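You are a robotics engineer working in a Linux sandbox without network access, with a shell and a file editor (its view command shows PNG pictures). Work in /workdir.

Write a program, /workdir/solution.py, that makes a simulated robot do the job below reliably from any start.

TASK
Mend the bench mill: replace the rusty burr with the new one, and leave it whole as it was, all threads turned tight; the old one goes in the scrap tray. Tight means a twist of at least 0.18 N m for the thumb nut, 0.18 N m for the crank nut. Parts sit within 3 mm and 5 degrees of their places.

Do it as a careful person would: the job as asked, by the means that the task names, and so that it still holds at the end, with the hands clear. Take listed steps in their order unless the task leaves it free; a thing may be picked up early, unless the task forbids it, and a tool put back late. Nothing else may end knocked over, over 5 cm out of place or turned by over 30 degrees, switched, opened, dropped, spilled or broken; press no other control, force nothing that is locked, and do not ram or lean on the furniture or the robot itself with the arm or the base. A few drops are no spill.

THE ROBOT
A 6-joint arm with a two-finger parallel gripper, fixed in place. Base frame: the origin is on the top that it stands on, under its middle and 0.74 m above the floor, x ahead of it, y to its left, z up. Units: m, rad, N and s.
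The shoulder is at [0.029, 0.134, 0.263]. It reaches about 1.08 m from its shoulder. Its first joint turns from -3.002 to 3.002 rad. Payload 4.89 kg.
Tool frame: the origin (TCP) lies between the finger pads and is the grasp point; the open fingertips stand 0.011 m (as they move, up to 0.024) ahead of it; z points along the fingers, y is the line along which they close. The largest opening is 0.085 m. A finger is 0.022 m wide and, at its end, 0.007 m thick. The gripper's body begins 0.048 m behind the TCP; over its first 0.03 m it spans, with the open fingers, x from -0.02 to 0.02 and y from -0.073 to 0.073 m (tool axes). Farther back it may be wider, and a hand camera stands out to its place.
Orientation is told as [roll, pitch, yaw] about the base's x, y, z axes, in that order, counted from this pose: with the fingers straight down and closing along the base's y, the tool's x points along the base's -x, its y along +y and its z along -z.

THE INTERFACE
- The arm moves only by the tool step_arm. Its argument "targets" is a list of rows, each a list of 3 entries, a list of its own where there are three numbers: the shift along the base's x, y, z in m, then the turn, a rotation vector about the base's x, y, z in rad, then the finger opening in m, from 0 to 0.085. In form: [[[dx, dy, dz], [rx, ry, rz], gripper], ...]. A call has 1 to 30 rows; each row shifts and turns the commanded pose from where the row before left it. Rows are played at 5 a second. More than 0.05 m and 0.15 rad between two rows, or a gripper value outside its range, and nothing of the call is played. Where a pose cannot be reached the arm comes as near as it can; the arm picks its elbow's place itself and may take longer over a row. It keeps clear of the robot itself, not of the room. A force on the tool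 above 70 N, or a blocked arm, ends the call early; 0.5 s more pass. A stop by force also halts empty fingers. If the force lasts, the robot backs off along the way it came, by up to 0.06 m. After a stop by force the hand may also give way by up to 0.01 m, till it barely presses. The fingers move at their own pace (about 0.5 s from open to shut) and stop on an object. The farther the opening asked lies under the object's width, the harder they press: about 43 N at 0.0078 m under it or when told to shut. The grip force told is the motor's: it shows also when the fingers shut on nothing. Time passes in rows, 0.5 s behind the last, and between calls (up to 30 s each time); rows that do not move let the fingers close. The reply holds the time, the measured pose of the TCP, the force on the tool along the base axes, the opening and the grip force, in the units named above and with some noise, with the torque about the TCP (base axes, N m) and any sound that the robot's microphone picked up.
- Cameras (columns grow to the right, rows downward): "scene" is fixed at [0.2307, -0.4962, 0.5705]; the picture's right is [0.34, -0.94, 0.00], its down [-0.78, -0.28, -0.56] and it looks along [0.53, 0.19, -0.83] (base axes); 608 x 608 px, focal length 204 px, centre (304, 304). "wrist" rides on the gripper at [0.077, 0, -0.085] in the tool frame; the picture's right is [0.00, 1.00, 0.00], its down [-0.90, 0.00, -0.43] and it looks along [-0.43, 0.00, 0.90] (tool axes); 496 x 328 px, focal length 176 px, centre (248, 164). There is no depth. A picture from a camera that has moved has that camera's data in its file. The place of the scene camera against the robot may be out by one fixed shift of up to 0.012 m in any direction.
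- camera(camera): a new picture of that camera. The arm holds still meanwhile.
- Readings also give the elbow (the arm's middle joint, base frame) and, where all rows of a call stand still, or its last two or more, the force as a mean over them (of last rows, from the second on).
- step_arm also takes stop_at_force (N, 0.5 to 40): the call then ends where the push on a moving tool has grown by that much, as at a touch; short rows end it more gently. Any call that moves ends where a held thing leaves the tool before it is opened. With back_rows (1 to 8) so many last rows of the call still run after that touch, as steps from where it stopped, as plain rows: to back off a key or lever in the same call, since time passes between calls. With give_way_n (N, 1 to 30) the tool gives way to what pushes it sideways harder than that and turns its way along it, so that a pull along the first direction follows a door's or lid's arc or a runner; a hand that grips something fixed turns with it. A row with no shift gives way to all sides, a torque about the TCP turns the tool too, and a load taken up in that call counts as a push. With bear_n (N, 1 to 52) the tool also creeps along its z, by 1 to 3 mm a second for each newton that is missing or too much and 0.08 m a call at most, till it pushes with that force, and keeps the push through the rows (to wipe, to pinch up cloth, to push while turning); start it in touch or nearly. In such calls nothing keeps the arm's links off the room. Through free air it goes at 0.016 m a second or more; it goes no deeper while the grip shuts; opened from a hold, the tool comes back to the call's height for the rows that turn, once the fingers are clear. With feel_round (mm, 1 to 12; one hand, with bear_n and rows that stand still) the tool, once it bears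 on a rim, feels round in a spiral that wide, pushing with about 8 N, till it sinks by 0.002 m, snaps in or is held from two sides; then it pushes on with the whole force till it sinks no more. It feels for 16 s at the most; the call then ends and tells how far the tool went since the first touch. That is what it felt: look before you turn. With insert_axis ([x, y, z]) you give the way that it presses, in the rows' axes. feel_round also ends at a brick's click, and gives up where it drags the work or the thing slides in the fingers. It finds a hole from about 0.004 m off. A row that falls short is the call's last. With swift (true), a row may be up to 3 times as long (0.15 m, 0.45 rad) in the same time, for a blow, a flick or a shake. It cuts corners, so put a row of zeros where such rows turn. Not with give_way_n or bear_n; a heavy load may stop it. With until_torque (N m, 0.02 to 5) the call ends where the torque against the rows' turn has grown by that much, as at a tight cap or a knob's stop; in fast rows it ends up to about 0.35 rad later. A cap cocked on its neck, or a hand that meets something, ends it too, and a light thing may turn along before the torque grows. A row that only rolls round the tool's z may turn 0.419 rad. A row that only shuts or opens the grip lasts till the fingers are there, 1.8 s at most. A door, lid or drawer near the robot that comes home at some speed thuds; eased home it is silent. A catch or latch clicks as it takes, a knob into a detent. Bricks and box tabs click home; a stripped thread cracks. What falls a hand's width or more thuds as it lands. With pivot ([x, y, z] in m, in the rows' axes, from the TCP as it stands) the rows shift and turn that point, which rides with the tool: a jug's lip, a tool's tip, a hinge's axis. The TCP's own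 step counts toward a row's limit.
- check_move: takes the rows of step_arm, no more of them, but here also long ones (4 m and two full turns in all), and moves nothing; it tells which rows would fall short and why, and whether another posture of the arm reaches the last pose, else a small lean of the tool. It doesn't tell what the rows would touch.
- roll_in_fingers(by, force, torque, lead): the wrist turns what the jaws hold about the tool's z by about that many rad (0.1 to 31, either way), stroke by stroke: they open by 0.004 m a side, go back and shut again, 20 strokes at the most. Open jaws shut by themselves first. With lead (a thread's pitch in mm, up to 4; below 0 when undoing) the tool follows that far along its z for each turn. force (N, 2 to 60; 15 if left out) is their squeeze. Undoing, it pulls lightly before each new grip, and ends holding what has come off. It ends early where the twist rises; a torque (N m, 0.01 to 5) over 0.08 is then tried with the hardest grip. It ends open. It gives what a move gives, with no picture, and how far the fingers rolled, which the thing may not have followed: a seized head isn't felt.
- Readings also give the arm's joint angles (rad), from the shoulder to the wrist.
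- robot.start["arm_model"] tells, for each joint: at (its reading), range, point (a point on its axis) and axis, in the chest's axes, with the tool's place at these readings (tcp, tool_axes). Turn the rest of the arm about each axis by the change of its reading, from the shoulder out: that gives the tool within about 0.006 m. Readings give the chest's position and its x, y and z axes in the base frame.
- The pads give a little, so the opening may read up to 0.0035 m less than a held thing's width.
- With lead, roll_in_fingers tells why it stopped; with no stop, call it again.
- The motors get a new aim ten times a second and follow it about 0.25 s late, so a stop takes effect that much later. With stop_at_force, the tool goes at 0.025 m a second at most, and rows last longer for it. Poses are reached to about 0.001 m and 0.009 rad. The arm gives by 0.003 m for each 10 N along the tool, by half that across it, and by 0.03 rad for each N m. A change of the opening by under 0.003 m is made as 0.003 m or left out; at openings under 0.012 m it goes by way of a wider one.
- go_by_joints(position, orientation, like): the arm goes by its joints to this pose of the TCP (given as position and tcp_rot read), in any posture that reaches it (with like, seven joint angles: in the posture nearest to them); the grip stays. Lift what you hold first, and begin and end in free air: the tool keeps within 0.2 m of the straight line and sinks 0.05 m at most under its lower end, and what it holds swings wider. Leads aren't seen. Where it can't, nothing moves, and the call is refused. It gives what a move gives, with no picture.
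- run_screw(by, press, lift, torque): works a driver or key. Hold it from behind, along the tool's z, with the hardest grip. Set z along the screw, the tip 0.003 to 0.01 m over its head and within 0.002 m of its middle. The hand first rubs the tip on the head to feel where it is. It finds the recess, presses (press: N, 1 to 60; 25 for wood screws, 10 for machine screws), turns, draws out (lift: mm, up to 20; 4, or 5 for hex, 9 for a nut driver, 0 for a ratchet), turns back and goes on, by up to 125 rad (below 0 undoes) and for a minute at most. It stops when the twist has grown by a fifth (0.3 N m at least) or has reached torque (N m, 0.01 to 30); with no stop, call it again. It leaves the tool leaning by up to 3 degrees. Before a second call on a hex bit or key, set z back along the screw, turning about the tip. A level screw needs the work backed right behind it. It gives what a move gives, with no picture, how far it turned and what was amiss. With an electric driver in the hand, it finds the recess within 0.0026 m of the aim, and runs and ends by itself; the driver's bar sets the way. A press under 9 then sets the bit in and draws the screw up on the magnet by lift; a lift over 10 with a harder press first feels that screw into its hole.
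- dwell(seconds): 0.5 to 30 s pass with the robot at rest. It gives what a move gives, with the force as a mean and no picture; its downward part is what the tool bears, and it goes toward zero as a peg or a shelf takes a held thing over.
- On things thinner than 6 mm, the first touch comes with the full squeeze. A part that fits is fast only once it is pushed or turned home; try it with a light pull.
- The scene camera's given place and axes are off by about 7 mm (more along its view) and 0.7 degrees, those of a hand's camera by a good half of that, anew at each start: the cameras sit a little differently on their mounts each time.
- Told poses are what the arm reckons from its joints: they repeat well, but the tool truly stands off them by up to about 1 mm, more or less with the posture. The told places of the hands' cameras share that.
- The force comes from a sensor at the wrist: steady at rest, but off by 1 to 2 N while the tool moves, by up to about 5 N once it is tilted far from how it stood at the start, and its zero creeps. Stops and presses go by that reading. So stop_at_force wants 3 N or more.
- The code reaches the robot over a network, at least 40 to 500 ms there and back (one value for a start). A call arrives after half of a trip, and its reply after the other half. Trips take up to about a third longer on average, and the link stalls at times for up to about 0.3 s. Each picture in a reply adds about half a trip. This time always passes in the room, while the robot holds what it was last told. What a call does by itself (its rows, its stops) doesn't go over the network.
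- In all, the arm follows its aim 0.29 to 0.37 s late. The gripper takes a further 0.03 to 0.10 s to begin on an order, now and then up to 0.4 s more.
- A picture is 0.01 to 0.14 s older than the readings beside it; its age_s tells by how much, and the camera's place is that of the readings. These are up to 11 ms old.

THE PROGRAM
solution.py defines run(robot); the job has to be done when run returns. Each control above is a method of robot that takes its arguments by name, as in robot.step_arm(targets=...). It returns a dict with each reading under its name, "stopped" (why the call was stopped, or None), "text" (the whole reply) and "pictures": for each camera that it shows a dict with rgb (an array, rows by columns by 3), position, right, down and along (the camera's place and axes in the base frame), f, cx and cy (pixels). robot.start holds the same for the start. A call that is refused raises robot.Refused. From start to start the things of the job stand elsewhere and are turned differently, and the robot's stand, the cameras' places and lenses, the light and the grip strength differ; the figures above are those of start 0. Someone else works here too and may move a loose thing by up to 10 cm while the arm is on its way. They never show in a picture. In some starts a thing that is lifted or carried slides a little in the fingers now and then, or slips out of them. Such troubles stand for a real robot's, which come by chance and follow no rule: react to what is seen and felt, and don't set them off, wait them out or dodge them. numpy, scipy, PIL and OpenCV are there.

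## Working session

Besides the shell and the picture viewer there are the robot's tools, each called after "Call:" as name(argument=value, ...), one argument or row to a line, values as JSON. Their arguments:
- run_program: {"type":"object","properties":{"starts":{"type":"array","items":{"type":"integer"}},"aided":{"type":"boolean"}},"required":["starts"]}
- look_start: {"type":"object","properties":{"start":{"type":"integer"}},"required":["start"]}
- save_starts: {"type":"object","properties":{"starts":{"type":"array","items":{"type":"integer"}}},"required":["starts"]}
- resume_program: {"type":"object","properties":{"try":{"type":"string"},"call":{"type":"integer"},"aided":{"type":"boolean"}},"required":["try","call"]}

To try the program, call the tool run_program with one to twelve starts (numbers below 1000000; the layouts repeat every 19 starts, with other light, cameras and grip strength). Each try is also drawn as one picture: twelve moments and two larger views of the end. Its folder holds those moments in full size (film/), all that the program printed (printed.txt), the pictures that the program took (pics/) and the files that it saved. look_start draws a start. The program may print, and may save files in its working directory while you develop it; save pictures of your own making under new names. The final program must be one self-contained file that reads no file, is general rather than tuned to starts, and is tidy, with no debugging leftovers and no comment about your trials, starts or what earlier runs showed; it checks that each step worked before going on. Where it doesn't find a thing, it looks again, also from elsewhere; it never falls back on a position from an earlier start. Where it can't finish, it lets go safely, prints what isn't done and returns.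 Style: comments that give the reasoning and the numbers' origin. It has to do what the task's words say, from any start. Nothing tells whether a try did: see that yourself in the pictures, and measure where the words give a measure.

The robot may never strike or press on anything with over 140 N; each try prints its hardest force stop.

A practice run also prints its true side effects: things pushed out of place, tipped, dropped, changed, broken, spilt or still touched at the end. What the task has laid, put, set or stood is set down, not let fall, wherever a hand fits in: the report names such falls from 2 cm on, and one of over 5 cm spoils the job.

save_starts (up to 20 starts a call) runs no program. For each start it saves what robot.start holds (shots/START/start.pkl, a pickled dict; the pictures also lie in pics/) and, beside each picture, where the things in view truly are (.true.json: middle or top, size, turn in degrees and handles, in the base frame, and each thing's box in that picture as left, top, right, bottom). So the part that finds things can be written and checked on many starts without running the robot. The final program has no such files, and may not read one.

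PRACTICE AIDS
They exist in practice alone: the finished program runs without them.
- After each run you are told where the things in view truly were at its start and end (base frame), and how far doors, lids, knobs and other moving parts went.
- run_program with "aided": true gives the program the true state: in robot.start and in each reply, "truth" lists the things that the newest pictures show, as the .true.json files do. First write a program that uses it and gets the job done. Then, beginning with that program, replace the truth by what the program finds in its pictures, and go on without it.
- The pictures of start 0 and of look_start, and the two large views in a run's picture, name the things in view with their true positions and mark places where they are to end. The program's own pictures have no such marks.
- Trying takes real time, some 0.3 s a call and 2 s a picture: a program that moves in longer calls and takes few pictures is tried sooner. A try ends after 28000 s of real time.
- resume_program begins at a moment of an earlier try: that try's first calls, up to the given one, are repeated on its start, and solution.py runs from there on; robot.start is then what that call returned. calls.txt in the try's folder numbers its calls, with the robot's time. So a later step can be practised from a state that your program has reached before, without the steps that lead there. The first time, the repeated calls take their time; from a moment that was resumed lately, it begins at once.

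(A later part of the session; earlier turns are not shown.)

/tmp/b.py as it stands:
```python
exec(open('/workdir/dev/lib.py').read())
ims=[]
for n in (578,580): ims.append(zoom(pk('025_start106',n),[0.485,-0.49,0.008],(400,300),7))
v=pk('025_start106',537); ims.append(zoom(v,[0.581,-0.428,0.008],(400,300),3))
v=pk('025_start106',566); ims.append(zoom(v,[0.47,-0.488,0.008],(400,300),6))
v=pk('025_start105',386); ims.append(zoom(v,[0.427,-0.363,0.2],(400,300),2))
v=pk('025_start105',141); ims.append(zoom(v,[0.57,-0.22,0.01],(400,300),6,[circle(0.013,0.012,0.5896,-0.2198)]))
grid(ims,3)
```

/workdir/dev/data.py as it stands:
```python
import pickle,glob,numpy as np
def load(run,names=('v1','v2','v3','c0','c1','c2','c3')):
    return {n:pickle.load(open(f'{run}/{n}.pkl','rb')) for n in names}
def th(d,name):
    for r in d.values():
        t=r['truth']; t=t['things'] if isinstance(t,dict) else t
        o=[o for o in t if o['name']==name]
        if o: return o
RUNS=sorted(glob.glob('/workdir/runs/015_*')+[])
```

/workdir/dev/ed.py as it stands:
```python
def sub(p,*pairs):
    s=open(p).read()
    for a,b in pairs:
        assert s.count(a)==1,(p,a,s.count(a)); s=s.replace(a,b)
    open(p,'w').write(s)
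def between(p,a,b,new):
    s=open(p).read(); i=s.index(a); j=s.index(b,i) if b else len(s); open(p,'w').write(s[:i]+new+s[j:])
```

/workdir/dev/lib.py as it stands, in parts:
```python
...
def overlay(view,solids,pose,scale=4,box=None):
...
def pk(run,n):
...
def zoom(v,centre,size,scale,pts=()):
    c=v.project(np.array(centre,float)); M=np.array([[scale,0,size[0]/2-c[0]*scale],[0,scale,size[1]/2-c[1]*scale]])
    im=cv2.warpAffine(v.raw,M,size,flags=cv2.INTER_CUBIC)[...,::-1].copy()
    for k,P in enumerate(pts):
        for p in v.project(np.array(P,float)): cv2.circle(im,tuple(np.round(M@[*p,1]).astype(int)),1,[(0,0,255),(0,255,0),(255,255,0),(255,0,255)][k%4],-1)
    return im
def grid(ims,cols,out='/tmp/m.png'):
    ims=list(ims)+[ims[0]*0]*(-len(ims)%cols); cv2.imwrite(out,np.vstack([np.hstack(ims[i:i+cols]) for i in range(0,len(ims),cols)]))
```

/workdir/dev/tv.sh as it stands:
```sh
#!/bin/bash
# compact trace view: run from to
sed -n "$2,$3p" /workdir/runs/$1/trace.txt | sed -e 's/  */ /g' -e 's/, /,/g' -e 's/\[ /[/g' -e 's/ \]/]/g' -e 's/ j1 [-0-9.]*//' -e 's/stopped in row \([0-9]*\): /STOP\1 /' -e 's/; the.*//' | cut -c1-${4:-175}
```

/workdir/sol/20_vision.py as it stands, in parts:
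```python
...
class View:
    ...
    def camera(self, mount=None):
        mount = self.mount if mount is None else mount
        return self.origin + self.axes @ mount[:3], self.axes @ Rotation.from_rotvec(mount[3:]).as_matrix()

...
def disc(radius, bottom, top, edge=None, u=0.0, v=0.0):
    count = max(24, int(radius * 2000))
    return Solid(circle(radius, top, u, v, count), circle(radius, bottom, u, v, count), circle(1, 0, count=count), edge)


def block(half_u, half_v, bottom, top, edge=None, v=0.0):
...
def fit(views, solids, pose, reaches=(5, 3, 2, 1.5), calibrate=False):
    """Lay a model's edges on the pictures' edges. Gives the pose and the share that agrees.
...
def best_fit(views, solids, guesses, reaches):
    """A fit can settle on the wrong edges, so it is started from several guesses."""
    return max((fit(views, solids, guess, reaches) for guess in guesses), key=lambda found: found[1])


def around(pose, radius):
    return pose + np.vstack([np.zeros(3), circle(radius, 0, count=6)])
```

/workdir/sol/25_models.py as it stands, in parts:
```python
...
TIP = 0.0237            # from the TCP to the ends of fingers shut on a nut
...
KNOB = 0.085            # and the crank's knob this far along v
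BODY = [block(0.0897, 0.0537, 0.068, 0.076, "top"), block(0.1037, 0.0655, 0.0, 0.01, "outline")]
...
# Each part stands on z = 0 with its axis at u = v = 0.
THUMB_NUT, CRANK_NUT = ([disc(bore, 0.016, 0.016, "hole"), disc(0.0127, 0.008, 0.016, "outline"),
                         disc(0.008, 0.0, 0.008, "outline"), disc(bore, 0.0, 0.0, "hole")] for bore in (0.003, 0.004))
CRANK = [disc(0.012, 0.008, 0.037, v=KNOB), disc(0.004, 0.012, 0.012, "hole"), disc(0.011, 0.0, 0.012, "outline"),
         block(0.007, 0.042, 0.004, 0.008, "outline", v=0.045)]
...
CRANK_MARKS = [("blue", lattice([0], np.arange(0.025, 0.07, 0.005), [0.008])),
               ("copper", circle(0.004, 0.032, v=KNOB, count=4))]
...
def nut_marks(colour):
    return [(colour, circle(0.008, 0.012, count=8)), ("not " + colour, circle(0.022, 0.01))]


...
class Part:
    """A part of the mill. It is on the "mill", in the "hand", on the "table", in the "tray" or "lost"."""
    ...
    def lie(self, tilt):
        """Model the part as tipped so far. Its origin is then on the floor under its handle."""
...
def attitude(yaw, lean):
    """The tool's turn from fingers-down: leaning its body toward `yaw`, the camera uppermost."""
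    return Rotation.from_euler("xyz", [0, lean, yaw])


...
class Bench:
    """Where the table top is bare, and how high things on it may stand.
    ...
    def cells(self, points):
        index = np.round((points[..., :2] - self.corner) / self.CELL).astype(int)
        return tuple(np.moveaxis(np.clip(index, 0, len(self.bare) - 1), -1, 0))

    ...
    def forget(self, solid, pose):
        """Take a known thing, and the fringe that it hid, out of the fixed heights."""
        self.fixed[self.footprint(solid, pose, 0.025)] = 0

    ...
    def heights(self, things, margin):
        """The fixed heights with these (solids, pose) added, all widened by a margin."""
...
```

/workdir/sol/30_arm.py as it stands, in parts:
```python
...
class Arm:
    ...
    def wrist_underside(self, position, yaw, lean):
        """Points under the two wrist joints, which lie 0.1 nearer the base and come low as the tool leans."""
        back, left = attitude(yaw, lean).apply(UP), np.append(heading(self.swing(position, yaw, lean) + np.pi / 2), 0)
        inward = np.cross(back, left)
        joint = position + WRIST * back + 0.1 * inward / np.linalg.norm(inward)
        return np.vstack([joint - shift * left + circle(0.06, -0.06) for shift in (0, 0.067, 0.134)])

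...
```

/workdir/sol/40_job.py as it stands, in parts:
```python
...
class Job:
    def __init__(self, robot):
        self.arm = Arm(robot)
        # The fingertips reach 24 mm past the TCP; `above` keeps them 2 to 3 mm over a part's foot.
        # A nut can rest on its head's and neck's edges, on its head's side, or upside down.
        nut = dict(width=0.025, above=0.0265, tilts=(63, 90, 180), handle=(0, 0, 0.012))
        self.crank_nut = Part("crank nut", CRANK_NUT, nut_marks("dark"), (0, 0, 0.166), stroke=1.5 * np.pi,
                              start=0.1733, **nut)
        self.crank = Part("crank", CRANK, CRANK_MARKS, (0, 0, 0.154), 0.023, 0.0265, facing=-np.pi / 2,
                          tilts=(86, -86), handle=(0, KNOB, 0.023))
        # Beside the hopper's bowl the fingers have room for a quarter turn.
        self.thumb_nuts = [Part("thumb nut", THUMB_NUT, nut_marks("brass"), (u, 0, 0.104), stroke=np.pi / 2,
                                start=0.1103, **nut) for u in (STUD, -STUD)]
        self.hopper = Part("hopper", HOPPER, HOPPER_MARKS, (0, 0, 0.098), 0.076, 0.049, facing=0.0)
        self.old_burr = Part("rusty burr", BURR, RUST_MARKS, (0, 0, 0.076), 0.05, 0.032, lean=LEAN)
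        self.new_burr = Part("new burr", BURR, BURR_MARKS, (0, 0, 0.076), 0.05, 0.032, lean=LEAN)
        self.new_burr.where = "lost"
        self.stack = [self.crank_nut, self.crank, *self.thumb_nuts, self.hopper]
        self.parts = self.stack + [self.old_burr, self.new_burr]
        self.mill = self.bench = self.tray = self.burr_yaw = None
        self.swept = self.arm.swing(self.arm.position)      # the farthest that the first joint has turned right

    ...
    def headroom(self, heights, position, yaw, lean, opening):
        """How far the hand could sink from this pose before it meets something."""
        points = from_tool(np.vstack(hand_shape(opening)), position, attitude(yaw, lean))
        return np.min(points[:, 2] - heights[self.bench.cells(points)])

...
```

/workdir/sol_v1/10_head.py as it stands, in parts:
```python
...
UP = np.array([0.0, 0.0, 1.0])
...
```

```bash
cd /workdir && dev/tv.sh 026_start101 264 335 200 | grep -v 'best_fit\|search'; echo; dev/tv.sh 026_start100 320 345 220 | grep -v 'best_fit\|search'; echo; dev/tv.sh 026_start101 3520 3600 220 | grep -v 'best_fit\|search'
```

```text
@@ examine #174 crank nut floor 0.0 True tilt 180 [358.1 -177. 0.] [0.57,0.49,0.49,0.69] truth []
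#177 407.4 go<travel [357.8 -177.2 77.1] [0.006,0.0,-0.059] F [-0.8,-0.5,0.9] Mz 0.01 w 0.0403 
#178 411.8 feel_to<feel_to [357.7 -177. 26.8] [0.006,0.0,-0.059] F [-0.5,-0.3,2.0] Mz 0.01 w 0.0403 stop_at_force 
#179 413.2 grasp<take [357.6 -177. 26.8] [0.006,0.0,-0.059] F [-0.1,0.8,1.2] Mz 0.01 w 0.0255 
#183 416.5 go<travel [356.5 -176.9 71.4] [0.003,-0.002,0.115] F [-0.8,0.0,0.2] Mz -0.02 w 0.0255 
#184 420.7 feel_to<feel_to [357.4 -176.8 26.4] [0.003,-0.002,0.115] F [-0.9,-0.4,2.1] Mz 0.0 w 0.0255 stop_at_force STOP17 the force on the tool changed by as much as was asked
#185 422.1 set_down<park [357.3 -176.7 26.4] [0.003,-0.002,0.115] F [-0.8,-0.3,1.7] Mz -0.01 w 0.0395 
#186 423.4 go<go_height [357.5 -176.9 76.9] [0.002,-0.002,0.115] F [0.1,-0.4,0.5] Mz -0.03 w 0.0395 
#187 429.6 go<travel [403.2 -99.2 300.1] [0.0,0.003,-2.103] F [-0.6,-0.2,1.1] Mz 0.01 w 0.0851 
#188 PIC look_at<lookouts
#190 434.7 go<travel [356.4 -174.5 80.3] [-0.002,0.007,-3.024] F [-0.9,-0.7,1.4] Mz 0.0 w 0.0851 
#191 PIC examine<find
#192 440.4 go<travel [357.6 -174.5 80.2] [0.003,0.005,-0.93] F [-0.7,-0.3,1.1] Mz 0.0 w 0.0851 
#193 PIC examine<find
#194 446.1 go<travel [357.8 -174.6 80.5] [0.005,0.0,1.161] F [-0.3,0.0,1.0] Mz -0.01 w 0.0851 
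#195 PIC examine<find
@@ examine #195 crank nut floor 0.0 True tilt 180 [357.5 -177. 0.] [0.57,0.47,0.5,0.66] truth []
#198 454.8 go<travel [357. -176.4 77.] [0.002,0.002,-0.058] F [-0.3,-0.7,1.0] Mz 0.0 w 0.0399 
#199 459.1 feel_to<feel_to [357. -177.2 26.5] [0.002,0.002,-0.058] F [-0.1,0.4,0.9] Mz 0.02 w 0.0399 stop_at_force 
#200 460.6 grasp<take [357. -177.1 26.5] [0.002,0.002,-0.058] F [-0.5,0.1,0.7] Mz 0.01 w 0.0258 
#204 463.9 go<travel [356.9 -176.9 71.5] [0.0,0.005,0.115] F [-0.5,0.5,0.6] Mz 0.0 w 0.0258 
#205 468.2 feel_to<feel_to [356.8 -176.9 26.5] [0.0,0.005,0.115] F [-0.5,-0.9,1.9] Mz 0.01 w 0.0258 stop_at_force STOP17 the force on the tool changed by as much as was asked
#206 469.6 set_down<park [356.7 -176.8 26.5] [0.0,0.005,0.115] F [-0.7,-0.9,1.2] Mz 0.01 w 0.0399 
#207 471.1 go<go_height [356.8 -176.8 76.8] [0.0,0.005,0.115] F [-1.0,0.1,0.2] Mz -0.01 w 0.0399 
#208 477.3 go<travel [403.7 -100. 299.5] [0.002,0.0,-2.105] F [-0.7,-0.3,0.5] Mz 0.0 w 0.0851 
#209 PIC look_at<lookouts ('crank nut',[0.357,-0.177,0.008],-171.0,180)
#211 482.3 go<travel [357.5 -176.1 80.3] [0.002,0.0,-3.032] F [-0.4,0.1,1.6] Mz 0.01 w 0.0851 
#212 PIC examine<find
#213 488.0 go<travel [357.4 -176.6 80.] [0.002,-0.004,-0.932] F [-1.4,-0.1,0.9] Mz 0.01 w 0.0851 
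#214 PIC examine<find
#215 493.7 go<travel [357.7 -176.5 80.3] [0.002,-0.007,1.159] F [-0.6,-0.8,0.3] Mz 0.0 w 0.0851 
#216 PIC examine<find
@@ examine #216 crank nut floor 0.0 True tilt 180 [357. -176.9 0.] [0.55,0.47,0.46,0.66] truth [([0.357,-0.177,0.008],-171.0,180)]
#219 502.3 go<travel [356.9 -176.4 77.] [-0.002,-0.007,-0.059] F [-0.9,-0.7,1.0] Mz 0.0 w 0.0403 

#366 445.2 go<travel [515.3 -603.6 299.4] [0.0,-0.007,-2.503] F [0.1,0.4,0.0] Mz 0.0 w 0.0851 
#367 448.5 go<travel [549.8 -672. 300.3] [-0.004,-0.007,2.444] F [0.6,0.0,-0.1] Mz 0.01 w 0.0851 
#368 PIC look_at<lookouts
#369 450.4 go<travel [548.3 -670.5 411.1] [0.0,0.002,2.445] F [0.7,0.5,-0.3] Mz 0.0 w 0.0851 
!! TROUBLE the arm did not get to where it was sent
#370 451.4 go<travel [547.2 -668.9 415.7] [0.0,0.005,2.445] F [0.9,0.9,-0.5] Mz -0.01 w 0.0851 
!! TROUBLE the arm did not get to where it was sent
#371 452.4 go<travel [547. -668.4 419.2] [0.002,0.009,2.445] F [0.6,0.4,-0.7] Mz 0.0 w 0.0851 
!! TROUBLE the arm did not get to where it was sent
!! TROUBLE the crank nut is nowhere to be seen
#372 453.4 recover<persist [547. -668.3 419.3] [0.002,0.009,2.445] F [0.5,0.4,-0.8] Mz 0.0 w 0.0851 
#373 455.0 feel_to<feel_to [546. -666.8 426.2] [-0.002,0.017,2.443] F [0.7,0.0,-0.5] Mz 0.0 w 0.0851 stop_at_force 
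#374 455.9 go<go_height [546.1 -666.7 426.2] [-0.002,0.017,2.445] F [0.6,0.0,-0.7] Mz 0.01 w 0.0851 
!! TROUBLE the arm did not get to where it was sent
#375 456.9 recover<persist [546.1 -666.8 426.2] [-0.002,0.017,2.443] F [0.8,0.2,-0.8] Mz 0.0 w 0.0851 
#376 458.5 feel_to<feel_to [544.4 -665. 433.5] [0.007,0.021,2.445] F [0.8,0.2,-0.8] Mz -0.01 w 0.0851 stop_at_force 
#377 459.5 go<go_height [544.4 -665. 433.4] [0.007,0.021,2.445] F [0.8,0.2,-0.5] Mz -0.01 w 0.0851 
!! TROUBLE the arm did not get to where it was sent
#378 460.5 recover<persist [544.4 -665. 433.4] [0.007,0.021,2.445] F [1.0,0.6,-0.7] Mz -0.01 w 0.0851 
#379 461.9 feel_to<feel_to [544. -664. 438.1] [0.0,0.028,2.443] F [1.0,0.0,-0.6] Mz -0.01 w 0.0851 stop_at_force 
#380 462.8 go<go_height [544. -664. 438.1] [0.0,0.028,2.443] F [1.3,0.2,-0.6] Mz -0.01 w 0.0851 
!! TROUBLE the arm did not get to where it was sent
#381 463.8 recover<persist [544. -664. 438.1] [0.0,0.028,2.443] F [1.0,0.2,-0.5] Mz -0.01 w 0.0851 

!! TROUBLE the thumb nut thrown
#2172 4491.4 go<go_height [633.2 -441.9 249.6] [-0.002,0.602,0.726] F [-0.8,2.3,0.8] Mz 0.2 w 0.0505 
== take_off thumb nut
#2173 4498.2 go<travel [687.2 -370.3 300.3] [-0.002,-0.004,-2.232] F [-2.1,0.8,1.9] Mz 0.01 w 0.0851 
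#2174 PIC look_at<lookouts ('thumb nut',[0.656,-0.481,0.008],143.0,180)
#2176 4502.9 go<travel [656.7 -479.8 100.8] [0.0,-0.003,-2.951] F [-0.8,1.8,2.6] Mz 0.01 w 0.0851 
#2177 PIC examine<find
#2178 4508.5 go<travel [656.8 -479.8 100.6] [0.0,-0.003,-0.857] F [-1.1,1.2,1.8] Mz -0.01 w 0.0851 
#2179 PIC examine<find
#2180 4514.2 go<travel [656.8 -479.8 100.3] [0.005,-0.004,1.237] F [-2.0,1.0,2.7] Mz 0.01 w 0.0851 
#2181 PIC examine<find
@@ examine #2181 thumb nut floor 0.0 True tilt 180 [655.9 -481.5 0.] [0.67,0.56,0.6,0.69] truth [([0.432,-0.307,0.112],-24.0,0),([0.656,-0.481,0.008],143.0,180)]
#2183 4525.1 go<travel [655.3 -480.6 76.2] [0.002,-0.002,-1.731] F [-2.0,1.7,1.9] Mz 0.03 w 0.0399 
#2184 4529.5 feel_to<feel_to [655.5 -481.3 26.5] [0.002,-0.002,-1.731] F [-1.8,0.4,2.9] Mz 0.01 w 0.0399 stop_at_force 
#2185 4530.9 grasp<take [655.5 -481.3 26.6] [0.002,-0.002,-1.731] F [-1.8,0.3,3.5] Mz 0.02 w 0.0239 
#2366 4592.2 go<travel [797. -476.7 72.] [0.004,-0.002,-1.775] F [-2.5,0.7,2.2] Mz 0.02 w 0.0239 
#2367 4596.6 feel_to<feel_to [796.8 -476.2 26.5] [0.004,-0.002,-1.775] F [-0.7,1.5,3.3] Mz 0.03 w 0.0239 stop_at_force STOP17 the force on the tool changed by as much as was asked
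#2368 4597.9 set_down<park [796.8 -476.2 26.4] [0.002,-0.002,-1.775] F [-0.7,1.6,2.8] Mz 0.02 w 0.0403 
#2369 4599.3 go<go_height [797.2 -476.4 76.1] [-0.005,-0.002,-1.775] F [-1.4,1.0,2.9] Mz 0.01 w 0.0403 
#2370 4602.1 go<travel [834.2 -417.2 298.9] [0.004,-0.004,-2.061] F [-1.3,0.4,2.7] Mz 0.01 w 0.0851 
!! TROUBLE the arm did not get to where it was sent
#2371 4603.7 go<travel [833.1 -417.1 299.7] [0.001,-0.002,-2.077] F [-1.8,0.6,2.1] Mz 0.01 w 0.0851 
!! TROUBLE the arm did not get to where it was sent
#2372 4605.0 go<travel [832.5 -416.7 308.8] [0.01,0.0,-2.077] F [-1.6,1.1,2.4] Mz 0.0 w 0.0851 
!! TROUBLE the arm did not get to where it was sent
#2373 4606.1 go<travel [830.7 -416.1 314.] [0.01,0.0,-2.077] F [-1.1,0.7,1.8] Mz 0.0 w 0.0851 
!! TROUBLE the arm did not get to where it was sent
#2374 4607.4 go<travel [829.5 -415.7 318.7] [0.012,0.0,-2.077] F [-1.4,0.6,2.6] Mz 0.02 w 0.0851 
!! TROUBLE the arm did not get to where it was sent
!! TROUBLE the thumb nut is nowhere to be seen
#2375 4608.5 recover<persist [829.5 -415.7 318.7] [0.012,0.0,-2.077] F [-1.4,0.5,2.8] Mz 0.01 w 0.0851 
#2376 4609.9 feel_to<feel_to [827.7 -415. 321.1] [0.009,0.0,-2.077] F [-1.4,0.3,2.4] Mz 0.02 w 0.0851 stop_at_force 
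#2377 4611.1 go<go_height [827.8 -415. 320.9] [0.009,0.0,-2.077] F [-1.2,0.4,2.2] Mz 0.01 w 0.0851 
!! TROUBLE the arm did not get to where it was sent
#2378 4612.2 recover<persist [827.8 -415. 320.9] [0.009,0.0,-2.077] F [-1.3,0.5,2.3] Mz 0.02 w 0.0851 
#2379 4613.6 feel_to<feel_to [826. -413.6 323.6] [0.01,0.0,-2.077] F [-1.4,0.7,2.6] Mz 0.0 w 0.0851 stop_at_force 
#2380 4614.8 go<go_height [826. -413.6 323.7] [0.01,0.0,-2.077] F [-1.3,0.7,2.5] Mz -0.01 w 0.0851 
!! TROUBLE the arm did not get to where it was sent
#2381 4615.9 recover<persist [826. -413.6 323.7] [0.01,0.0,-2.077] F [-1.5,0.6,2.5] Mz -0.01 w 0.0851 
#2382 4617.3 feel_to<feel_to [824.2 -412.9 325.4] [0.0,-0.002,-2.077] F [-1.2,1.2,2.1] Mz 0.0 w 0.0851 stop_at_force 
#2383 4618.5 go<go_height [824.2 -412.8 325.4] [0.0,-0.002,-2.077] F [-1.2,1.4,1.9] Mz 0.0 w 0.0851 
!! TROUBLE the arm did not get to where it was sent
#2384 4619.7 recover<persist [824.2 -412.8 325.4] [0.0,-0.002,-2.077] F [-1.4,1.0,2.1] Mz 0.0 w 0.0851 
#2385 4621.6 feel_to<feel_to [822.5 -411.9 335.3] [0.007,-0.002,-2.077] F [-1.0,1.4,2.7] Mz 0.0 w 0.0851 stop_at_force 
#2386 4622.9 go<go_height [822.5 -411.9 335.3] [0.007,-0.002,-2.077] F [-1.1,1.2,2.4] Mz 0.01 w 0.0851 
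!! TROUBLE the arm did not get to where it was sent
#2387 4624.1 recover<persist [822.5 -411.9 335.3] [0.007,-0.002,-2.077] F [-1.0,1.3,2.5] Mz 0.01 w 0.0851 
#2388 4625.6 feel_to<feel_to [820.6 -411.2 339.9] [0.007,-0.002,-2.077] F [-1.6,0.5,2.2] Mz -0.01 w 0.0851 stop_at_force 
#2389 4626.9 go<go_height [820.7 -411.1 339.8] [0.007,-0.002,-2.077] F [-1.6,0.7,2.1] Mz -0.01 w 0.0851 
!! TROUBLE the arm did not get to where it was sent
#2390 4628.0 recover<persist [820.7 -411.1 339.8] [0.007,-0.002,-2.077] F [-2.0,0.8,2.3] Mz 0.0 w 0.0851 
#2391 4629.7 feel_to<feel_to [819. -410. 344.6] [0.007,-0.002,-2.077] F [-1.5,1.1,1.9] Mz 0.0 w 0.0851 stop_at_force 
#2392 4630.9 go<go_height [819. -410. 344.6] [0.007,-0.002,-2.077] F [-1.5,1.1,1.8] Mz 0.0 w 0.0851 
!! TROUBLE the arm did not get to where it was sent
#2393 4632.1 recover<persist [819. -410. 344.6] [0.007,-0.002,-2.077] F [-1.8,1.3,1.8] Mz 0.01 w 0.0851 
#2394 4633.6 feel_to<feel_to [817.2 -409. 349.7] [0.007,-0.002,-2.077] F [-1.7,1.1,1.4] Mz 0.01 w 0.0851 stop_at_force 
#2395 4634.8 go<go_height [817.2 -409. 349.6] [0.007,-0.002,-2.077] F [-1.7,1.1,1.4] Mz 0.01 w 0.0851 
!! TROUBLE the arm did not get to where it was sent
!! TROUBLE eight tries at a step failed
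@@ FAILED eight tries at a step failed
```

```bash
cd /workdir && cat > /tmp/a.py <<'E'
exec(open('/workdir/dev/lib.py').read())
C=[('026_start100',[67,69,71],(0.464,-0.56,0.008)),('026_start100',[305,307,309],(0.479,-0.616,0.012)),('026_start100',[324,326,328],(0.482,-0.613,0.008)),
('026_start101',[2137,2139,2141],(0.627,-0.445,0.011)),('026_start101',[2156,2158,2160],(0.633,-0.442,0.008)),('026_start101',[2177,2179,2181],(0.656,-0.481,0.008))]
ims=[]
for run,ps,c in C:
    for n in ps:
        v=pk(run,n); d=np.linalg.norm(v.camera()[0]-c)
        ims.append(zoom(v,c,(200,200),d/176*200/0.04))
grid(ims,6)
E
python3 /tmp/a.py
```

```text
(no output)
```

View /tmp/m.png

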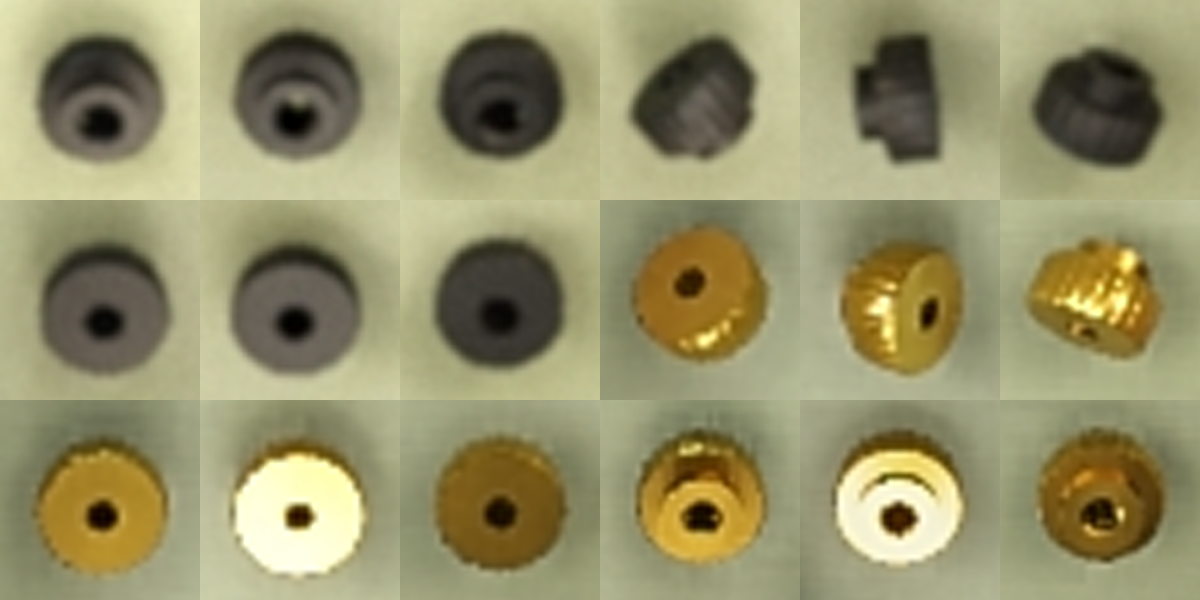

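```bash
cd /workdir && cat > /tmp/a.py <<'E'
exec(open('/workdir/dev/lib.py').read())
import itertools
C=[('026_start100',[67,69,71],(0.464,-0.56),180,.004),('026_start100',[305,307,309],(0.479,-0.616),90,.004),('026_start100',[324,326,328],(0.482,-0.613),0,.004),
('026_start101',[88,90,92],(0.359,-0.195),180,.004),('026_start101',[1447,1449,1451],(0.357,-0.16),90,.004),('026_start101',[1490,1492,1494],(0.398,-0.156),0,.004),
('026_start101',[2137,2139,2141],(0.627,-0.445),52,.003),('026_start101',[2156,2158,2160],(0.633,-0.442),0,.003),('026_start101',[2177,2179,2181],(0.656,-0.481),180,.003)]
V=[[pk(r,n) for n in ps] for r,ps,*_ in C]
def model(bore,R,h,r,neckedge='outline',low=True):
    return [disc(bore,0.016,0.016,'hole'),disc(R,h,0.016,'outline'),disc(r,0,h,neckedge)]+[disc(bore,0,0,'hole')]*low
def score(k,sol,tilt,full=True):
    p=Part('n',sol,nut_marks('dark'),(0,0,0),0.025,0.0265,stroke=1,tilts=(52,90,180),handle=(0,0,0.011)); p.lie(np.radians(tilt))
    g=np.append(C[k][2],0)
    G=[g+t*UP for t in np.radians(np.arange(0,360,30))] if tilt not in(0,180) else [g]
    if full: G=[a for b in G for a in around(b,0.003)[::2]]
    return best_fit(V[k],p.solids,G,(5,3,2,1.5))
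for R,h,r in [(0.0127,0.008,0.008),(0.0127,0.006,0.0073),(0.0125,0.006,0.007),(0.0127,0.0055,0.0075),(0.0127,0.005,0.0075),(0.0127,0.0065,0.007),(0.0127,0.006,0.008),(0.0123,0.006,0.0073)]:
    print(R,h,r,[round(score(k,model(C[k][4],R,h,r),C[k][3],False)[1],2) for k in range(len(C))])
for k in range(len(C)):
    print(C[k][3],[round(score(k,model(C[k][4],0.0127,0.006,0.0073),t)[1],2) for t in (0,52,90,180)])
E
time python3 /tmp/a.py
```

```text
0.0127 0.008 0.008 [0.63, 0.73, 0.99, 0.61, 0.73, 0.95, 0.83, 0.97, 0.68]
0.0127 0.006 0.0073 [0.61, 0.75, 1.0, 0.69, 0.76, 0.94, 0.89, 0.98, 0.71]
0.0125 0.006 0.007 [0.61, 0.77, 1.0, 0.63, 0.75, 0.92, 0.89, 0.97, 0.69]
0.0127 0.0055 0.0075 [0.64, 0.75, 0.98, 0.72, 0.82, 0.88, 0.91, 0.99, 0.71]
0.0127 0.005 0.0075 [0.62, 0.78, 0.94, 0.71, 0.83, 0.81, 0.88, 0.99, 0.7]
0.0127 0.0065 0.007 [0.59, 0.76, 1.0, 0.64, 0.73, 0.95, 0.88, 0.97, 0.71]
0.0127 0.006 0.008 [0.65, 0.71, 1.0, 0.72, 0.75, 0.94, 0.9, 0.98, 0.71]
0.0123 0.006 0.0073 [0.65, 0.78, 0.99, 0.69, 0.78, 0.94, 0.89, 0.98, 0.75]
180 [0.61, 0.48, 0.47, 0.62]
90 [0.46, 0.5, 0.76, 0.43]
0 [1.0, 0.44, 0.52, 0.41]
180 [0.61, 0.48, 0.49, 0.69]
90 [0.43, 0.49, 0.76, 0.4]
0 [0.94, 0.46, 0.53, 0.37]
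52 [0.59, 0.9, 0.64, 0.48]
0 [0.98, 0.62, 0.5, 0.49]
180 [0.6, 0.54, 0.61, 0.71]
real	0m29.396s
user	0m29.192s
sys	0m0.265s
```

```bash
cd /workdir && python3 - <<'E'
s=open('/tmp/a.py').read(); s=s[:s.index('for R,h,r in')]
s+='''
ims=[]
for k in (0,1,3,8):
    p=Part('n',model(C[k][4],0.0125,0.006,0.0075),nut_marks('dark'),(0,0,0),0.025,0.0265,stroke=1,tilts=(52,90,180),handle=(0,0,0.011)); p.lie(np.radians(C[k][3]))
    pose,a=score(k,model(C[k][4],0.0125,0.006,0.0075),C[k][3]); print(pose*1e3,a)
    ims+=[overlay(v,p.solids,pose,7,(260,260)) for v in V[k]]
grid(ims,6)
'''
open('/tmp/b.py','w').write(s)
E
python3 /tmp/b.py
```

```text
[ 463.37 -560.25    0.32] 0.654639175257732
[ 480.83 -614.41  557.7 ] 0.7727272727272727
[ 358.58 -195.28    0.09] 0.7371134020618557
[ 655.95 -481.42    0.08] 0.7346938775510204
```

View /tmp/m.png

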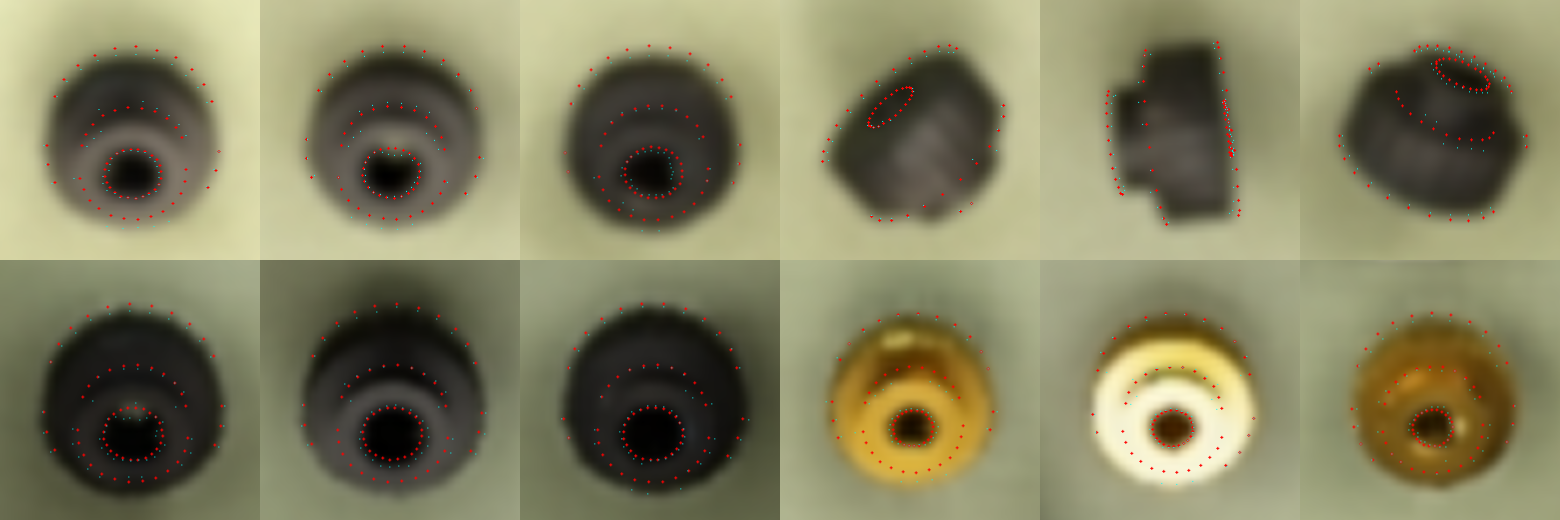

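```bash
cd /workdir && python3 - <<'E'
s=open('/tmp/a.py').read(); s=s[:s.index('for R,h,r in')]
s=s.replace("0.003)]\n","0.003)]\n")
s+='''
for R,h,r,ne in [(0.0125,0.006,0.0075,None),(0.0124,0.0057,0.0073,None)]:
  for k in range(len(C)):
    print(C[k][3],[round(score(k,model(C[k][4],R,h,r,ne),t)[1],2) for t in (0,52,90,180)])
'''
open('/tmp/b.py','w').write(s)
E
python3 /tmp/b.py
```

```text
180 [0.6, 0.48, 0.54, 0.85]
90 [0.46, 0.49, 0.8, 0.38]
0 [1.0, 0.48, 0.55, 0.67]
180 [0.57, 0.54, 0.57, 0.88]
90 [0.39, 0.52, 0.76, 0.39]
0 [0.93, 0.5, 0.59, 0.58]
52 [0.6, 0.9, 0.69, 0.44]
0 [0.97, 0.61, 0.61, 0.77]
180 [0.65, 0.54, 0.62, 0.94]
180 [0.62, 0.49, 0.55, 0.89]
90 [0.43, 0.49, 0.82, 0.39]
0 [1.0, 0.46, 0.56, 0.65]
180 [0.6, 0.53, 0.57, 0.9]
90 [0.38, 0.54, 0.77, 0.44]
0 [0.94, 0.49, 0.59, 0.56]
52 [0.62, 0.9, 0.69, 0.51]
0 [0.98, 0.6, 0.62, 0.77]
180 [0.69, 0.58, 0.62, 0.97]
```

```bash
cd /workdir && python3 - <<'E'
exec(open('dev/ed.py').read())
sub('sol/25_models.py',
('''THUMB_NUT, CRANK_NUT = ([disc(bore, 0.016, 0.016, "hole"), disc(0.0127, 0.008, 0.016, "outline"),
                         disc(0.008, 0.0, 0.008, "outline"), disc(bore, 0.0, 0.0, "hole")] for bore in (0.003, 0.004))''',
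'''THUMB_NUT, CRANK_NUT = ([disc(bore, 0.016, 0.016, "hole"), disc(0.0125, 0.0057, 0.016, "outline"),
                         disc(0.0075, 0.0, 0.0057), disc(bore, 0.0, 0.0, "hole")] for bore in (0.003, 0.004))'''))
sub('sol/40_job.py',("tilts=(63, 90, 180), handle=(0, 0, 0.012))","tilts=(50, 90, 180), handle=(0, 0, 0.011))"))
E
grep -n 'PIC survey\|fit survey' runs/026_start101/trace.txt | cut -c1-200; grep -n 'examine.* crank floor' runs/026_start101/trace.txt | cut -c1-200 | head -20; ls runs/026_start101 | head -20; grep -m3 check_move runs/026_start101/calls.txt
```

```text
3:#2 PIC survey<persist ('bench mill', [0.498, -0.336, 0.089], -24.0, 0) ('grinding cone', [0.498, -0.336, 0.086], -24.0, 0) ('burr', [0.371, -0.507, 0.011], -25.0, 0) ('copper hopper', [0.498, -0.336
7:#4 PIC survey<persist
10:#7 PIC survey<persist
14:#9 PIC survey<persist ('white grounds cup', [0.637, -0.545, 0.019], -14.0, 0) ('scrap tray', [0.752, -0.33, 0.013], 0.0, 0)
16:#11 PIC survey<persist
18:#13 PIC survey<persist
20:#15 PIC survey<persist
21:   fit survey<persist [ 496.6 -339.6  336.1] -> [ 497.52 -336.89  336.19] 0.92 [ 1.1 -1.9  1.7  1.1 -6.1 -3.1]
2728:@@ examine #1833 crank floor 0.0 True tilt 0 [ 531.5 -181.8   95.3] [0.89, 0.31, 0.33] truth [([0.49, -0.184, 0.019], -176.0, 0)]
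2773:@@ examine #1852 crank floor 0.0 True tilt -86 [ 543.  -209.   137.6] [0.43, 0.25, 0.67] truth [([0.57, -0.175, 0.012], -130.0, 86)]
2810:@@ examine #1875 crank floor 0.0 False tilt 0 [ 597.5 -156.9   -0.2] [0.35, 0.18, 0.48] truth [([0.599, -0.197, 0.012], 92.0, 86)]
2830:@@ examine #1883 crank floor 0.0 False tilt 0 [ 597.5 -156.9   -0.2] [0.42, 0.17, 0.56] truth [([0.599, -0.197, 0.012], 92.0, 86)]
2909:@@ examine #1904 crank floor 0.0 False tilt 0 [ 597.5 -156.9   -0.2] [0.36, 0.19, 0.52] truth [([0.599, -0.197, 0.012], 92.0, 86)]
2929:@@ examine #1912 crank floor 0.0 False tilt 0 [ 597.5 -156.9   -0.2] [0.42, 0.21, 0.54] truth [([0.599, -0.197, 0.012], 92.0, 86)]
2960:@@ examine #1922 crank floor 0.0 False tilt 0 [ 597.5 -156.9   -0.2] [0.35, 0.23, 0.56] truth [([0.599, -0.197, 0.012], 92.0, 86)]
3013:@@ examine #1936 crank floor 0.0 False tilt 0 [ 597.5 -156.9   -0.2] [0.11, 0.21, 0.24] truth [([0.599, -0.197, 0.012], 92.0, 86)]
3048:@@ examine #1949 crank floor 0.0 False tilt 0 [ 597.5 -156.9   -0.2] [0.35, 0.17, 0.52] truth [([0.599, -0.197, 0.012], 92.0, 86)]
3068:@@ examine #1957 crank floor 0.0 False tilt 0 [ 597.5 -156.9   -0.2] [0.43, 0.19, 0.53] truth [([0.599, -0.197, 0.012], 92.0, 86)]
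3147:@@ examine #1978 crank floor 0.0 False tilt 0 [ 597.5 -156.9   -0.2] [0.35, 0.17, 0.5] truth [([0.599, -0.197, 0.012], 92.0, 86)]
3167:@@ examine #1986 crank floor 0.0 False tilt 0 [ 597.5 -156.9   -0.2] [0.39, 0.16, 0.54] truth [([0.599, -0.197, 0.012], 92.0, 86)]
3220:@@ examine #2000 crank floor 0.0 False tilt 0 [ 597.5 -156.9   -0.2] [0.38, 0.17, 0.6] truth [([0.599, -0.197, 0.012], 92.0, 86)]
3265:@@ examine #2014 crank floor 0.0 False tilt 0 [ 597.5 -156.9   -0.2] [0.34, 0.18, 0.49] truth [([0.599, -0.197, 0.012], 92.0, 86)]
3285:@@ examine #2022 crank floor 0.0 False tilt 0 [ 597.5 -156.9   -0.2] [0.43, 0.16, 0.58] truth [([0.599, -0.197, 0.012], 92.0, 86)]
3316:@@ examine #2032 crank floor 0.0 True tilt -86 [ 597.3 -154.4   -1.1] [0.39, 0.17, 0.63] truth [([0.599, -0.197, 0.012], 92.0, 86)]
3354:@@ examine #2051 crank floor 0.0 True tilt 0 [ 593.8 -238.9   -0.9] [0.92, 0.36, 0.35] truth [([0.594, -0.196, 0.019], 90.0, 0)]
calls.txt
film
film.png
p0002.pkl
p0004.pkl
p0007.pkl
p0009.pkl
p0011.pkl
p0013.pkl
p0015.pkl
p0017.pkl
p0054.pkl
p0065.pkl
p0068.pkl
p0070.pkl
p0072.pkl
p0085.pkl
p0088.pkl
p0090.pkl
p0092.pkl
47 142.7 s check_move
52 155.5 s check_move
66 186.6 s check_move
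```

```bash
cd /workdir && cat > /tmp/c.py <<'E'
exec(open('/workdir/dev/lib.py').read())
C=[('026_start101',[1848,1850,1852],(0.57,-0.175,0.012),(0.543,-0.209,np.radians(137.6)),-86),('026_start101',[1871,1873,1875],(0.599,-0.197,0.012),(0.5973,-0.1544,0),-86),
('026_start101',[1879,1881,1883],(0.599,-0.197,0.012),(0.5973,-0.1544,0),-86),('026_start100',[424,426,428],(0.169,-0.398,0.008),None,0)]
ims=[]
for run,ps,c,pose,tilt in C:
    V=[pk(run,n) for n in ps]
    p=Part("crank", CRANK, CRANK_MARKS, (0, 0, 0.154), 0.023, 0.0265, facing=-np.pi / 2,tilts=(86, -86), handle=(0, KNOB, 0.023)); p.lie(np.radians(tilt))
    if pose:
        pose,a=best_fit(V,p.solids,around(np.array(pose),0.003),(5,3,2,1.5)); print(pose*[1e3,1e3,57.3],a,V[0].arm['position'])
    for v in V:
        ims.append(overlay(v,p.solids,pose,3,(400,300)) if pose is not None else zoom(v,c,(400,300),3))
grid(ims,3)
E
python3 /tmp/c.py
```

```text
[ 543.2  -209.13  137.73] 0.6682027649769585 [0.5414, -0.2074, 0.1157]
[ 596.82 -154.52   -0.96] 0.4936708860759494 [0.6, -0.1591, 0.0818]
[ 597.32 -154.48   -1.04] 0.5488372093023256 [0.6201, -0.231, 0.0793]
```

View /tmp/m.png

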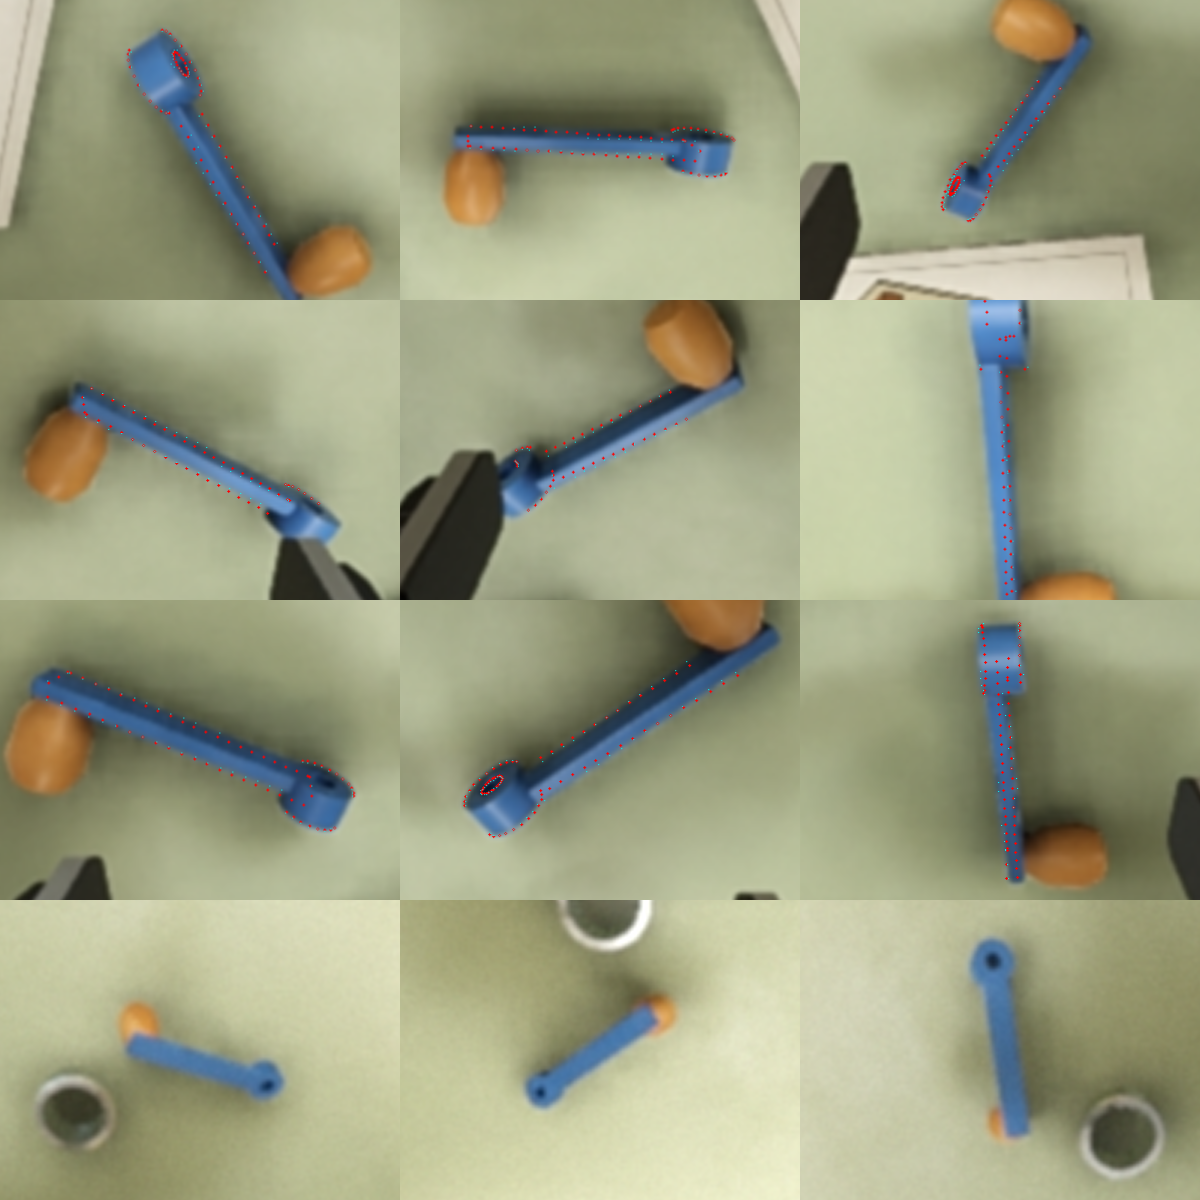

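```bash
cd /workdir && cat > /tmp/c.py <<'E'
exec(open('/workdir/dev/lib.py').read())
C=[('026_start101',[1848,1850,1852],(0.543,-0.209,np.radians(137.6)),-1),('026_start101',[1871,1873,1875],(0.5973,-0.1544,0),-1),
('026_start101',[1879,1881,1883],(0.5973,-0.1544,0),-1),('026_start101',[2047,2049,2051],(0.5938,-0.2389,0),0),('026_start101',[1829,1831,1833],(0.5315,-0.1818,np.radians(95.3)),0)]
V=[[pk(r,n) for n in ps] for r,ps,*_ in C]
res=[]
for lo,hi in [(0.004,0.008),(0.0035,0.0085),(0.003,0.008),(0.004,0.009),(0.003,0.007),(0.002,0.007),(0.005,0.009)]:
 for hw in (0.006,0.007):
  for T in (80,86,90,94):
    CR=CRANK[:3]+[block(hw, 0.042, lo, hi, "outline", v=0.045)]; o=[]
    for k,(run,ps,pose,t) in enumerate(C):
        p=Part("crank", CR, CRANK_MARKS, (0, 0, 0.154), 0.023, 0.0265, facing=-np.pi / 2,tilts=(86, -86), handle=(0, KNOB, 0.023)); p.lie(np.radians(T*t))
        o.append(round(fit(V[k],p.solids,np.array(pose),(5,3,2,1.5))[1],2))
    res.append((sum(o),lo,hi,hw,T,o))
for r in sorted(res)[::-1][:10]: print(r)
E
python3 /tmp/c.py
cat > /tmp/d.py <<'E'
exec(open('/workdir/dev/lib.py').read())
run='026_start101'
views=[pk(run,n) for n in (2,4,7,9,11,13,15)]
m=pk(run,17).mount
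for v in views: v.mount=m
class A(Arm):
    def __init__(s): s.pivot=np.array([0.0,0.0]); s.aim=np.array([.5,-.3,.3]); s.yaw=s.lean=0
    def reaches(s,*a): return True
class R: start=None
_A=Arm; Arm=lambda r:(lambda a:(setattr(a,'now',{'position':[.6,.26,.35]}),a)[1])(A())
j=Job(R); j.mill=np.array([0.4975,-0.3369,np.radians(336.2)])
j.bench=Bench(views,j.mill[:2]); j.bench.forget(BODY[1],j.mill)
nut=j.crank_nut; nut.where='lost'; nut.lie(np.pi)
H=j.heights(0.01)
for place in [(0.357,-0.177),(0.656,-0.481),(0.55,-0.1)]:
  print(place)
  for leans in [(0.864,-0.707),(0.8,-0.55),(0.95,-0.45)]:
    s=''
    for yaw in np.radians(np.arange(0,360,15)):
        poses=[(np.append(place,z)+attitude(yaw,l).apply([-0.004,0,TIP-0.001]),yaw,l) for z,l in zip((0.005,0.013),leans)]
        w=[j.arm.wrist_underside(*e) for e in poses]
        a=all(np.all(x[:,2]>H[j.bench.cells(x)]) for x in w); b=[j.headroom(H,*e,nut.open)>-0.004 for e in poses]
        s+=' '+('w' if not a else '.')+''.join('.' if x else 'h' for x in b)
    print(leans,s)
im=cv2.applyColorMap((H/0.3*255).astype(np.uint8),cv2.COLORMAP_JET); cv2.imwrite('/tmp/m.png',cv2.resize(im[::-1,::-1],None,fx=5,fy=5,interpolation=0))
E
python3 /tmp/d.py
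```

```text
(3.9699999999999998, 0.002, 0.007, 0.007, 86, [0.79, 0.59, 0.65, 0.99, 0.95])
(3.88, 0.002, 0.007, 0.006, 86, [0.74, 0.62, 0.64, 0.96, 0.92])
(3.87, 0.002, 0.007, 0.007, 90, [0.66, 0.62, 0.65, 0.99, 0.95])
(3.7600000000000002, 0.002, 0.007, 0.006, 90, [0.66, 0.55, 0.67, 0.96, 0.92])
(3.71, 0.003, 0.007, 0.007, 86, [0.7, 0.51, 0.6, 0.99, 0.91])
(3.67, 0.002, 0.007, 0.006, 80, [0.7, 0.54, 0.55, 0.96, 0.92])
(3.66, 0.003, 0.007, 0.007, 80, [0.67, 0.57, 0.52, 0.99, 0.91])
(3.66, 0.003, 0.007, 0.006, 86, [0.69, 0.52, 0.56, 0.96, 0.93])
(3.64, 0.002, 0.007, 0.007, 80, [0.64, 0.54, 0.52, 0.99, 0.95])
(3.63, 0.003, 0.007, 0.006, 80, [0.69, 0.54, 0.51, 0.96, 0.93])
(0.357, -0.177)
(0.864, -0.707)  whh w.h whh wh. wh. ... ..h w.h w.h w.h whh whh whh wh. wh. w.. w.. ... .h. wh. wh. wh. wh. whh
(0.8, -0.55)  whh w.h w.h wh. wh. w.. ... w.h w.h w.h whh whh wh. wh. wh. w.. w.. .h. .h. wh. wh. wh. wh. whh
(0.95, -0.45)  wh. w.h wh. wh. wh. w.. w.. w.h w.h whh whh wh. wh. wh. wh. w.. w.. ... wh. wh. wh. wh. wh. wh.
(0.656, -0.481)
(0.864, -0.707)  w.h ..h ..h .hh whh w.h w.h whh whh whh whh wh. wh. .h. .hh .hh .hh whh whh whh whh whh whh w.h
(0.8, -0.55)  w.h ..h ..h ..h w.h w.h w.h whh whh whh whh whh wh. .h. .h. .h. .h. wh. wh. whh whh whh whh whh
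(0.95, -0.45)  whh .hh .hh .hh whh whh whh whh whh whh whh whh wh. .h. .h. .h. .h. wh. wh. whh whh whh whh w.h
(0.55, -0.1)
(0.864, -0.707)  whh whh whh whh whh whh .hh .hh .hh .hh .hh .hh whh whh whh whh whh whh whh whh .hh .hh .hh .hh
(0.8, -0.55)  whh whh whh whh whh whh .hh .hh .hh .hh .hh .hh whh whh whh whh whh whh whh .hh .hh .hh .hh .hh
(0.95, -0.45)  whh whh whh whh whh whh whh .hh .hh .hh .hh .hh whh whh whh whh whh whh whh whh whh whh .hh .hh
```

View /tmp/m.png

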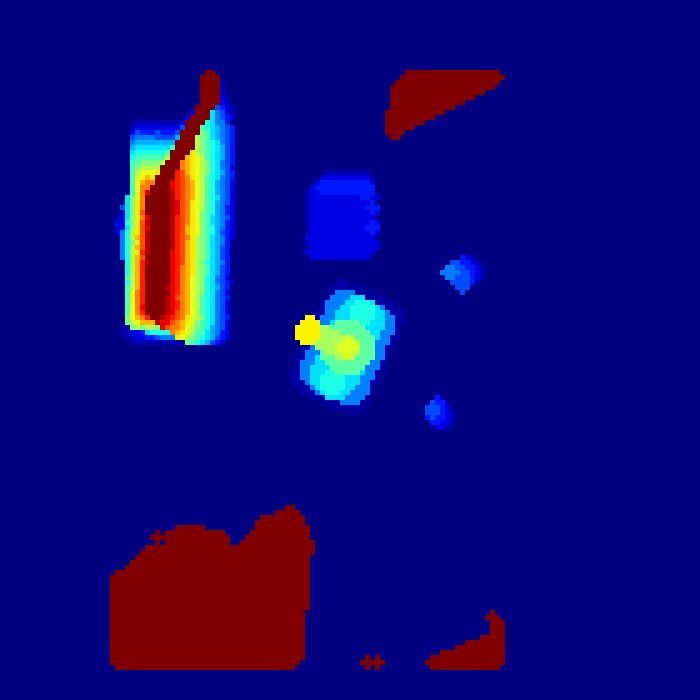

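```bash
cd /workdir && sed -i 's/for lo,hi in .*/for lo,hi in [(0.002,0.007),(0.001,0.007),(0.001,0.006),(0.0015,0.0065),(0.0,0.006),(0.002,0.006),(0.0,0.005)]:/; s/for hw in .*/for hw in (0.0065,0.007,0.0075):/; s/for T in .*/for T in (86,88):/' /tmp/c.py && python3 /tmp/c.py | head -6
```

```text
(4.27, 0.0, 0.006, 0.0065, 86, [0.83, 0.72, 0.76, 0.99, 0.97])
(4.25, 0.0, 0.006, 0.0065, 88, [0.79, 0.71, 0.79, 0.99, 0.97])
(4.22, 0.0, 0.006, 0.007, 86, [0.82, 0.72, 0.75, 1.0, 0.93])
(4.2, 0.0, 0.006, 0.007, 88, [0.77, 0.68, 0.82, 1.0, 0.93])
(4.17, 0.001, 0.006, 0.0075, 88, [0.78, 0.7, 0.74, 1.0, 0.95])
(4.15, 0.001, 0.006, 0.0075, 86, [0.8, 0.69, 0.71, 1.0, 0.95])
```

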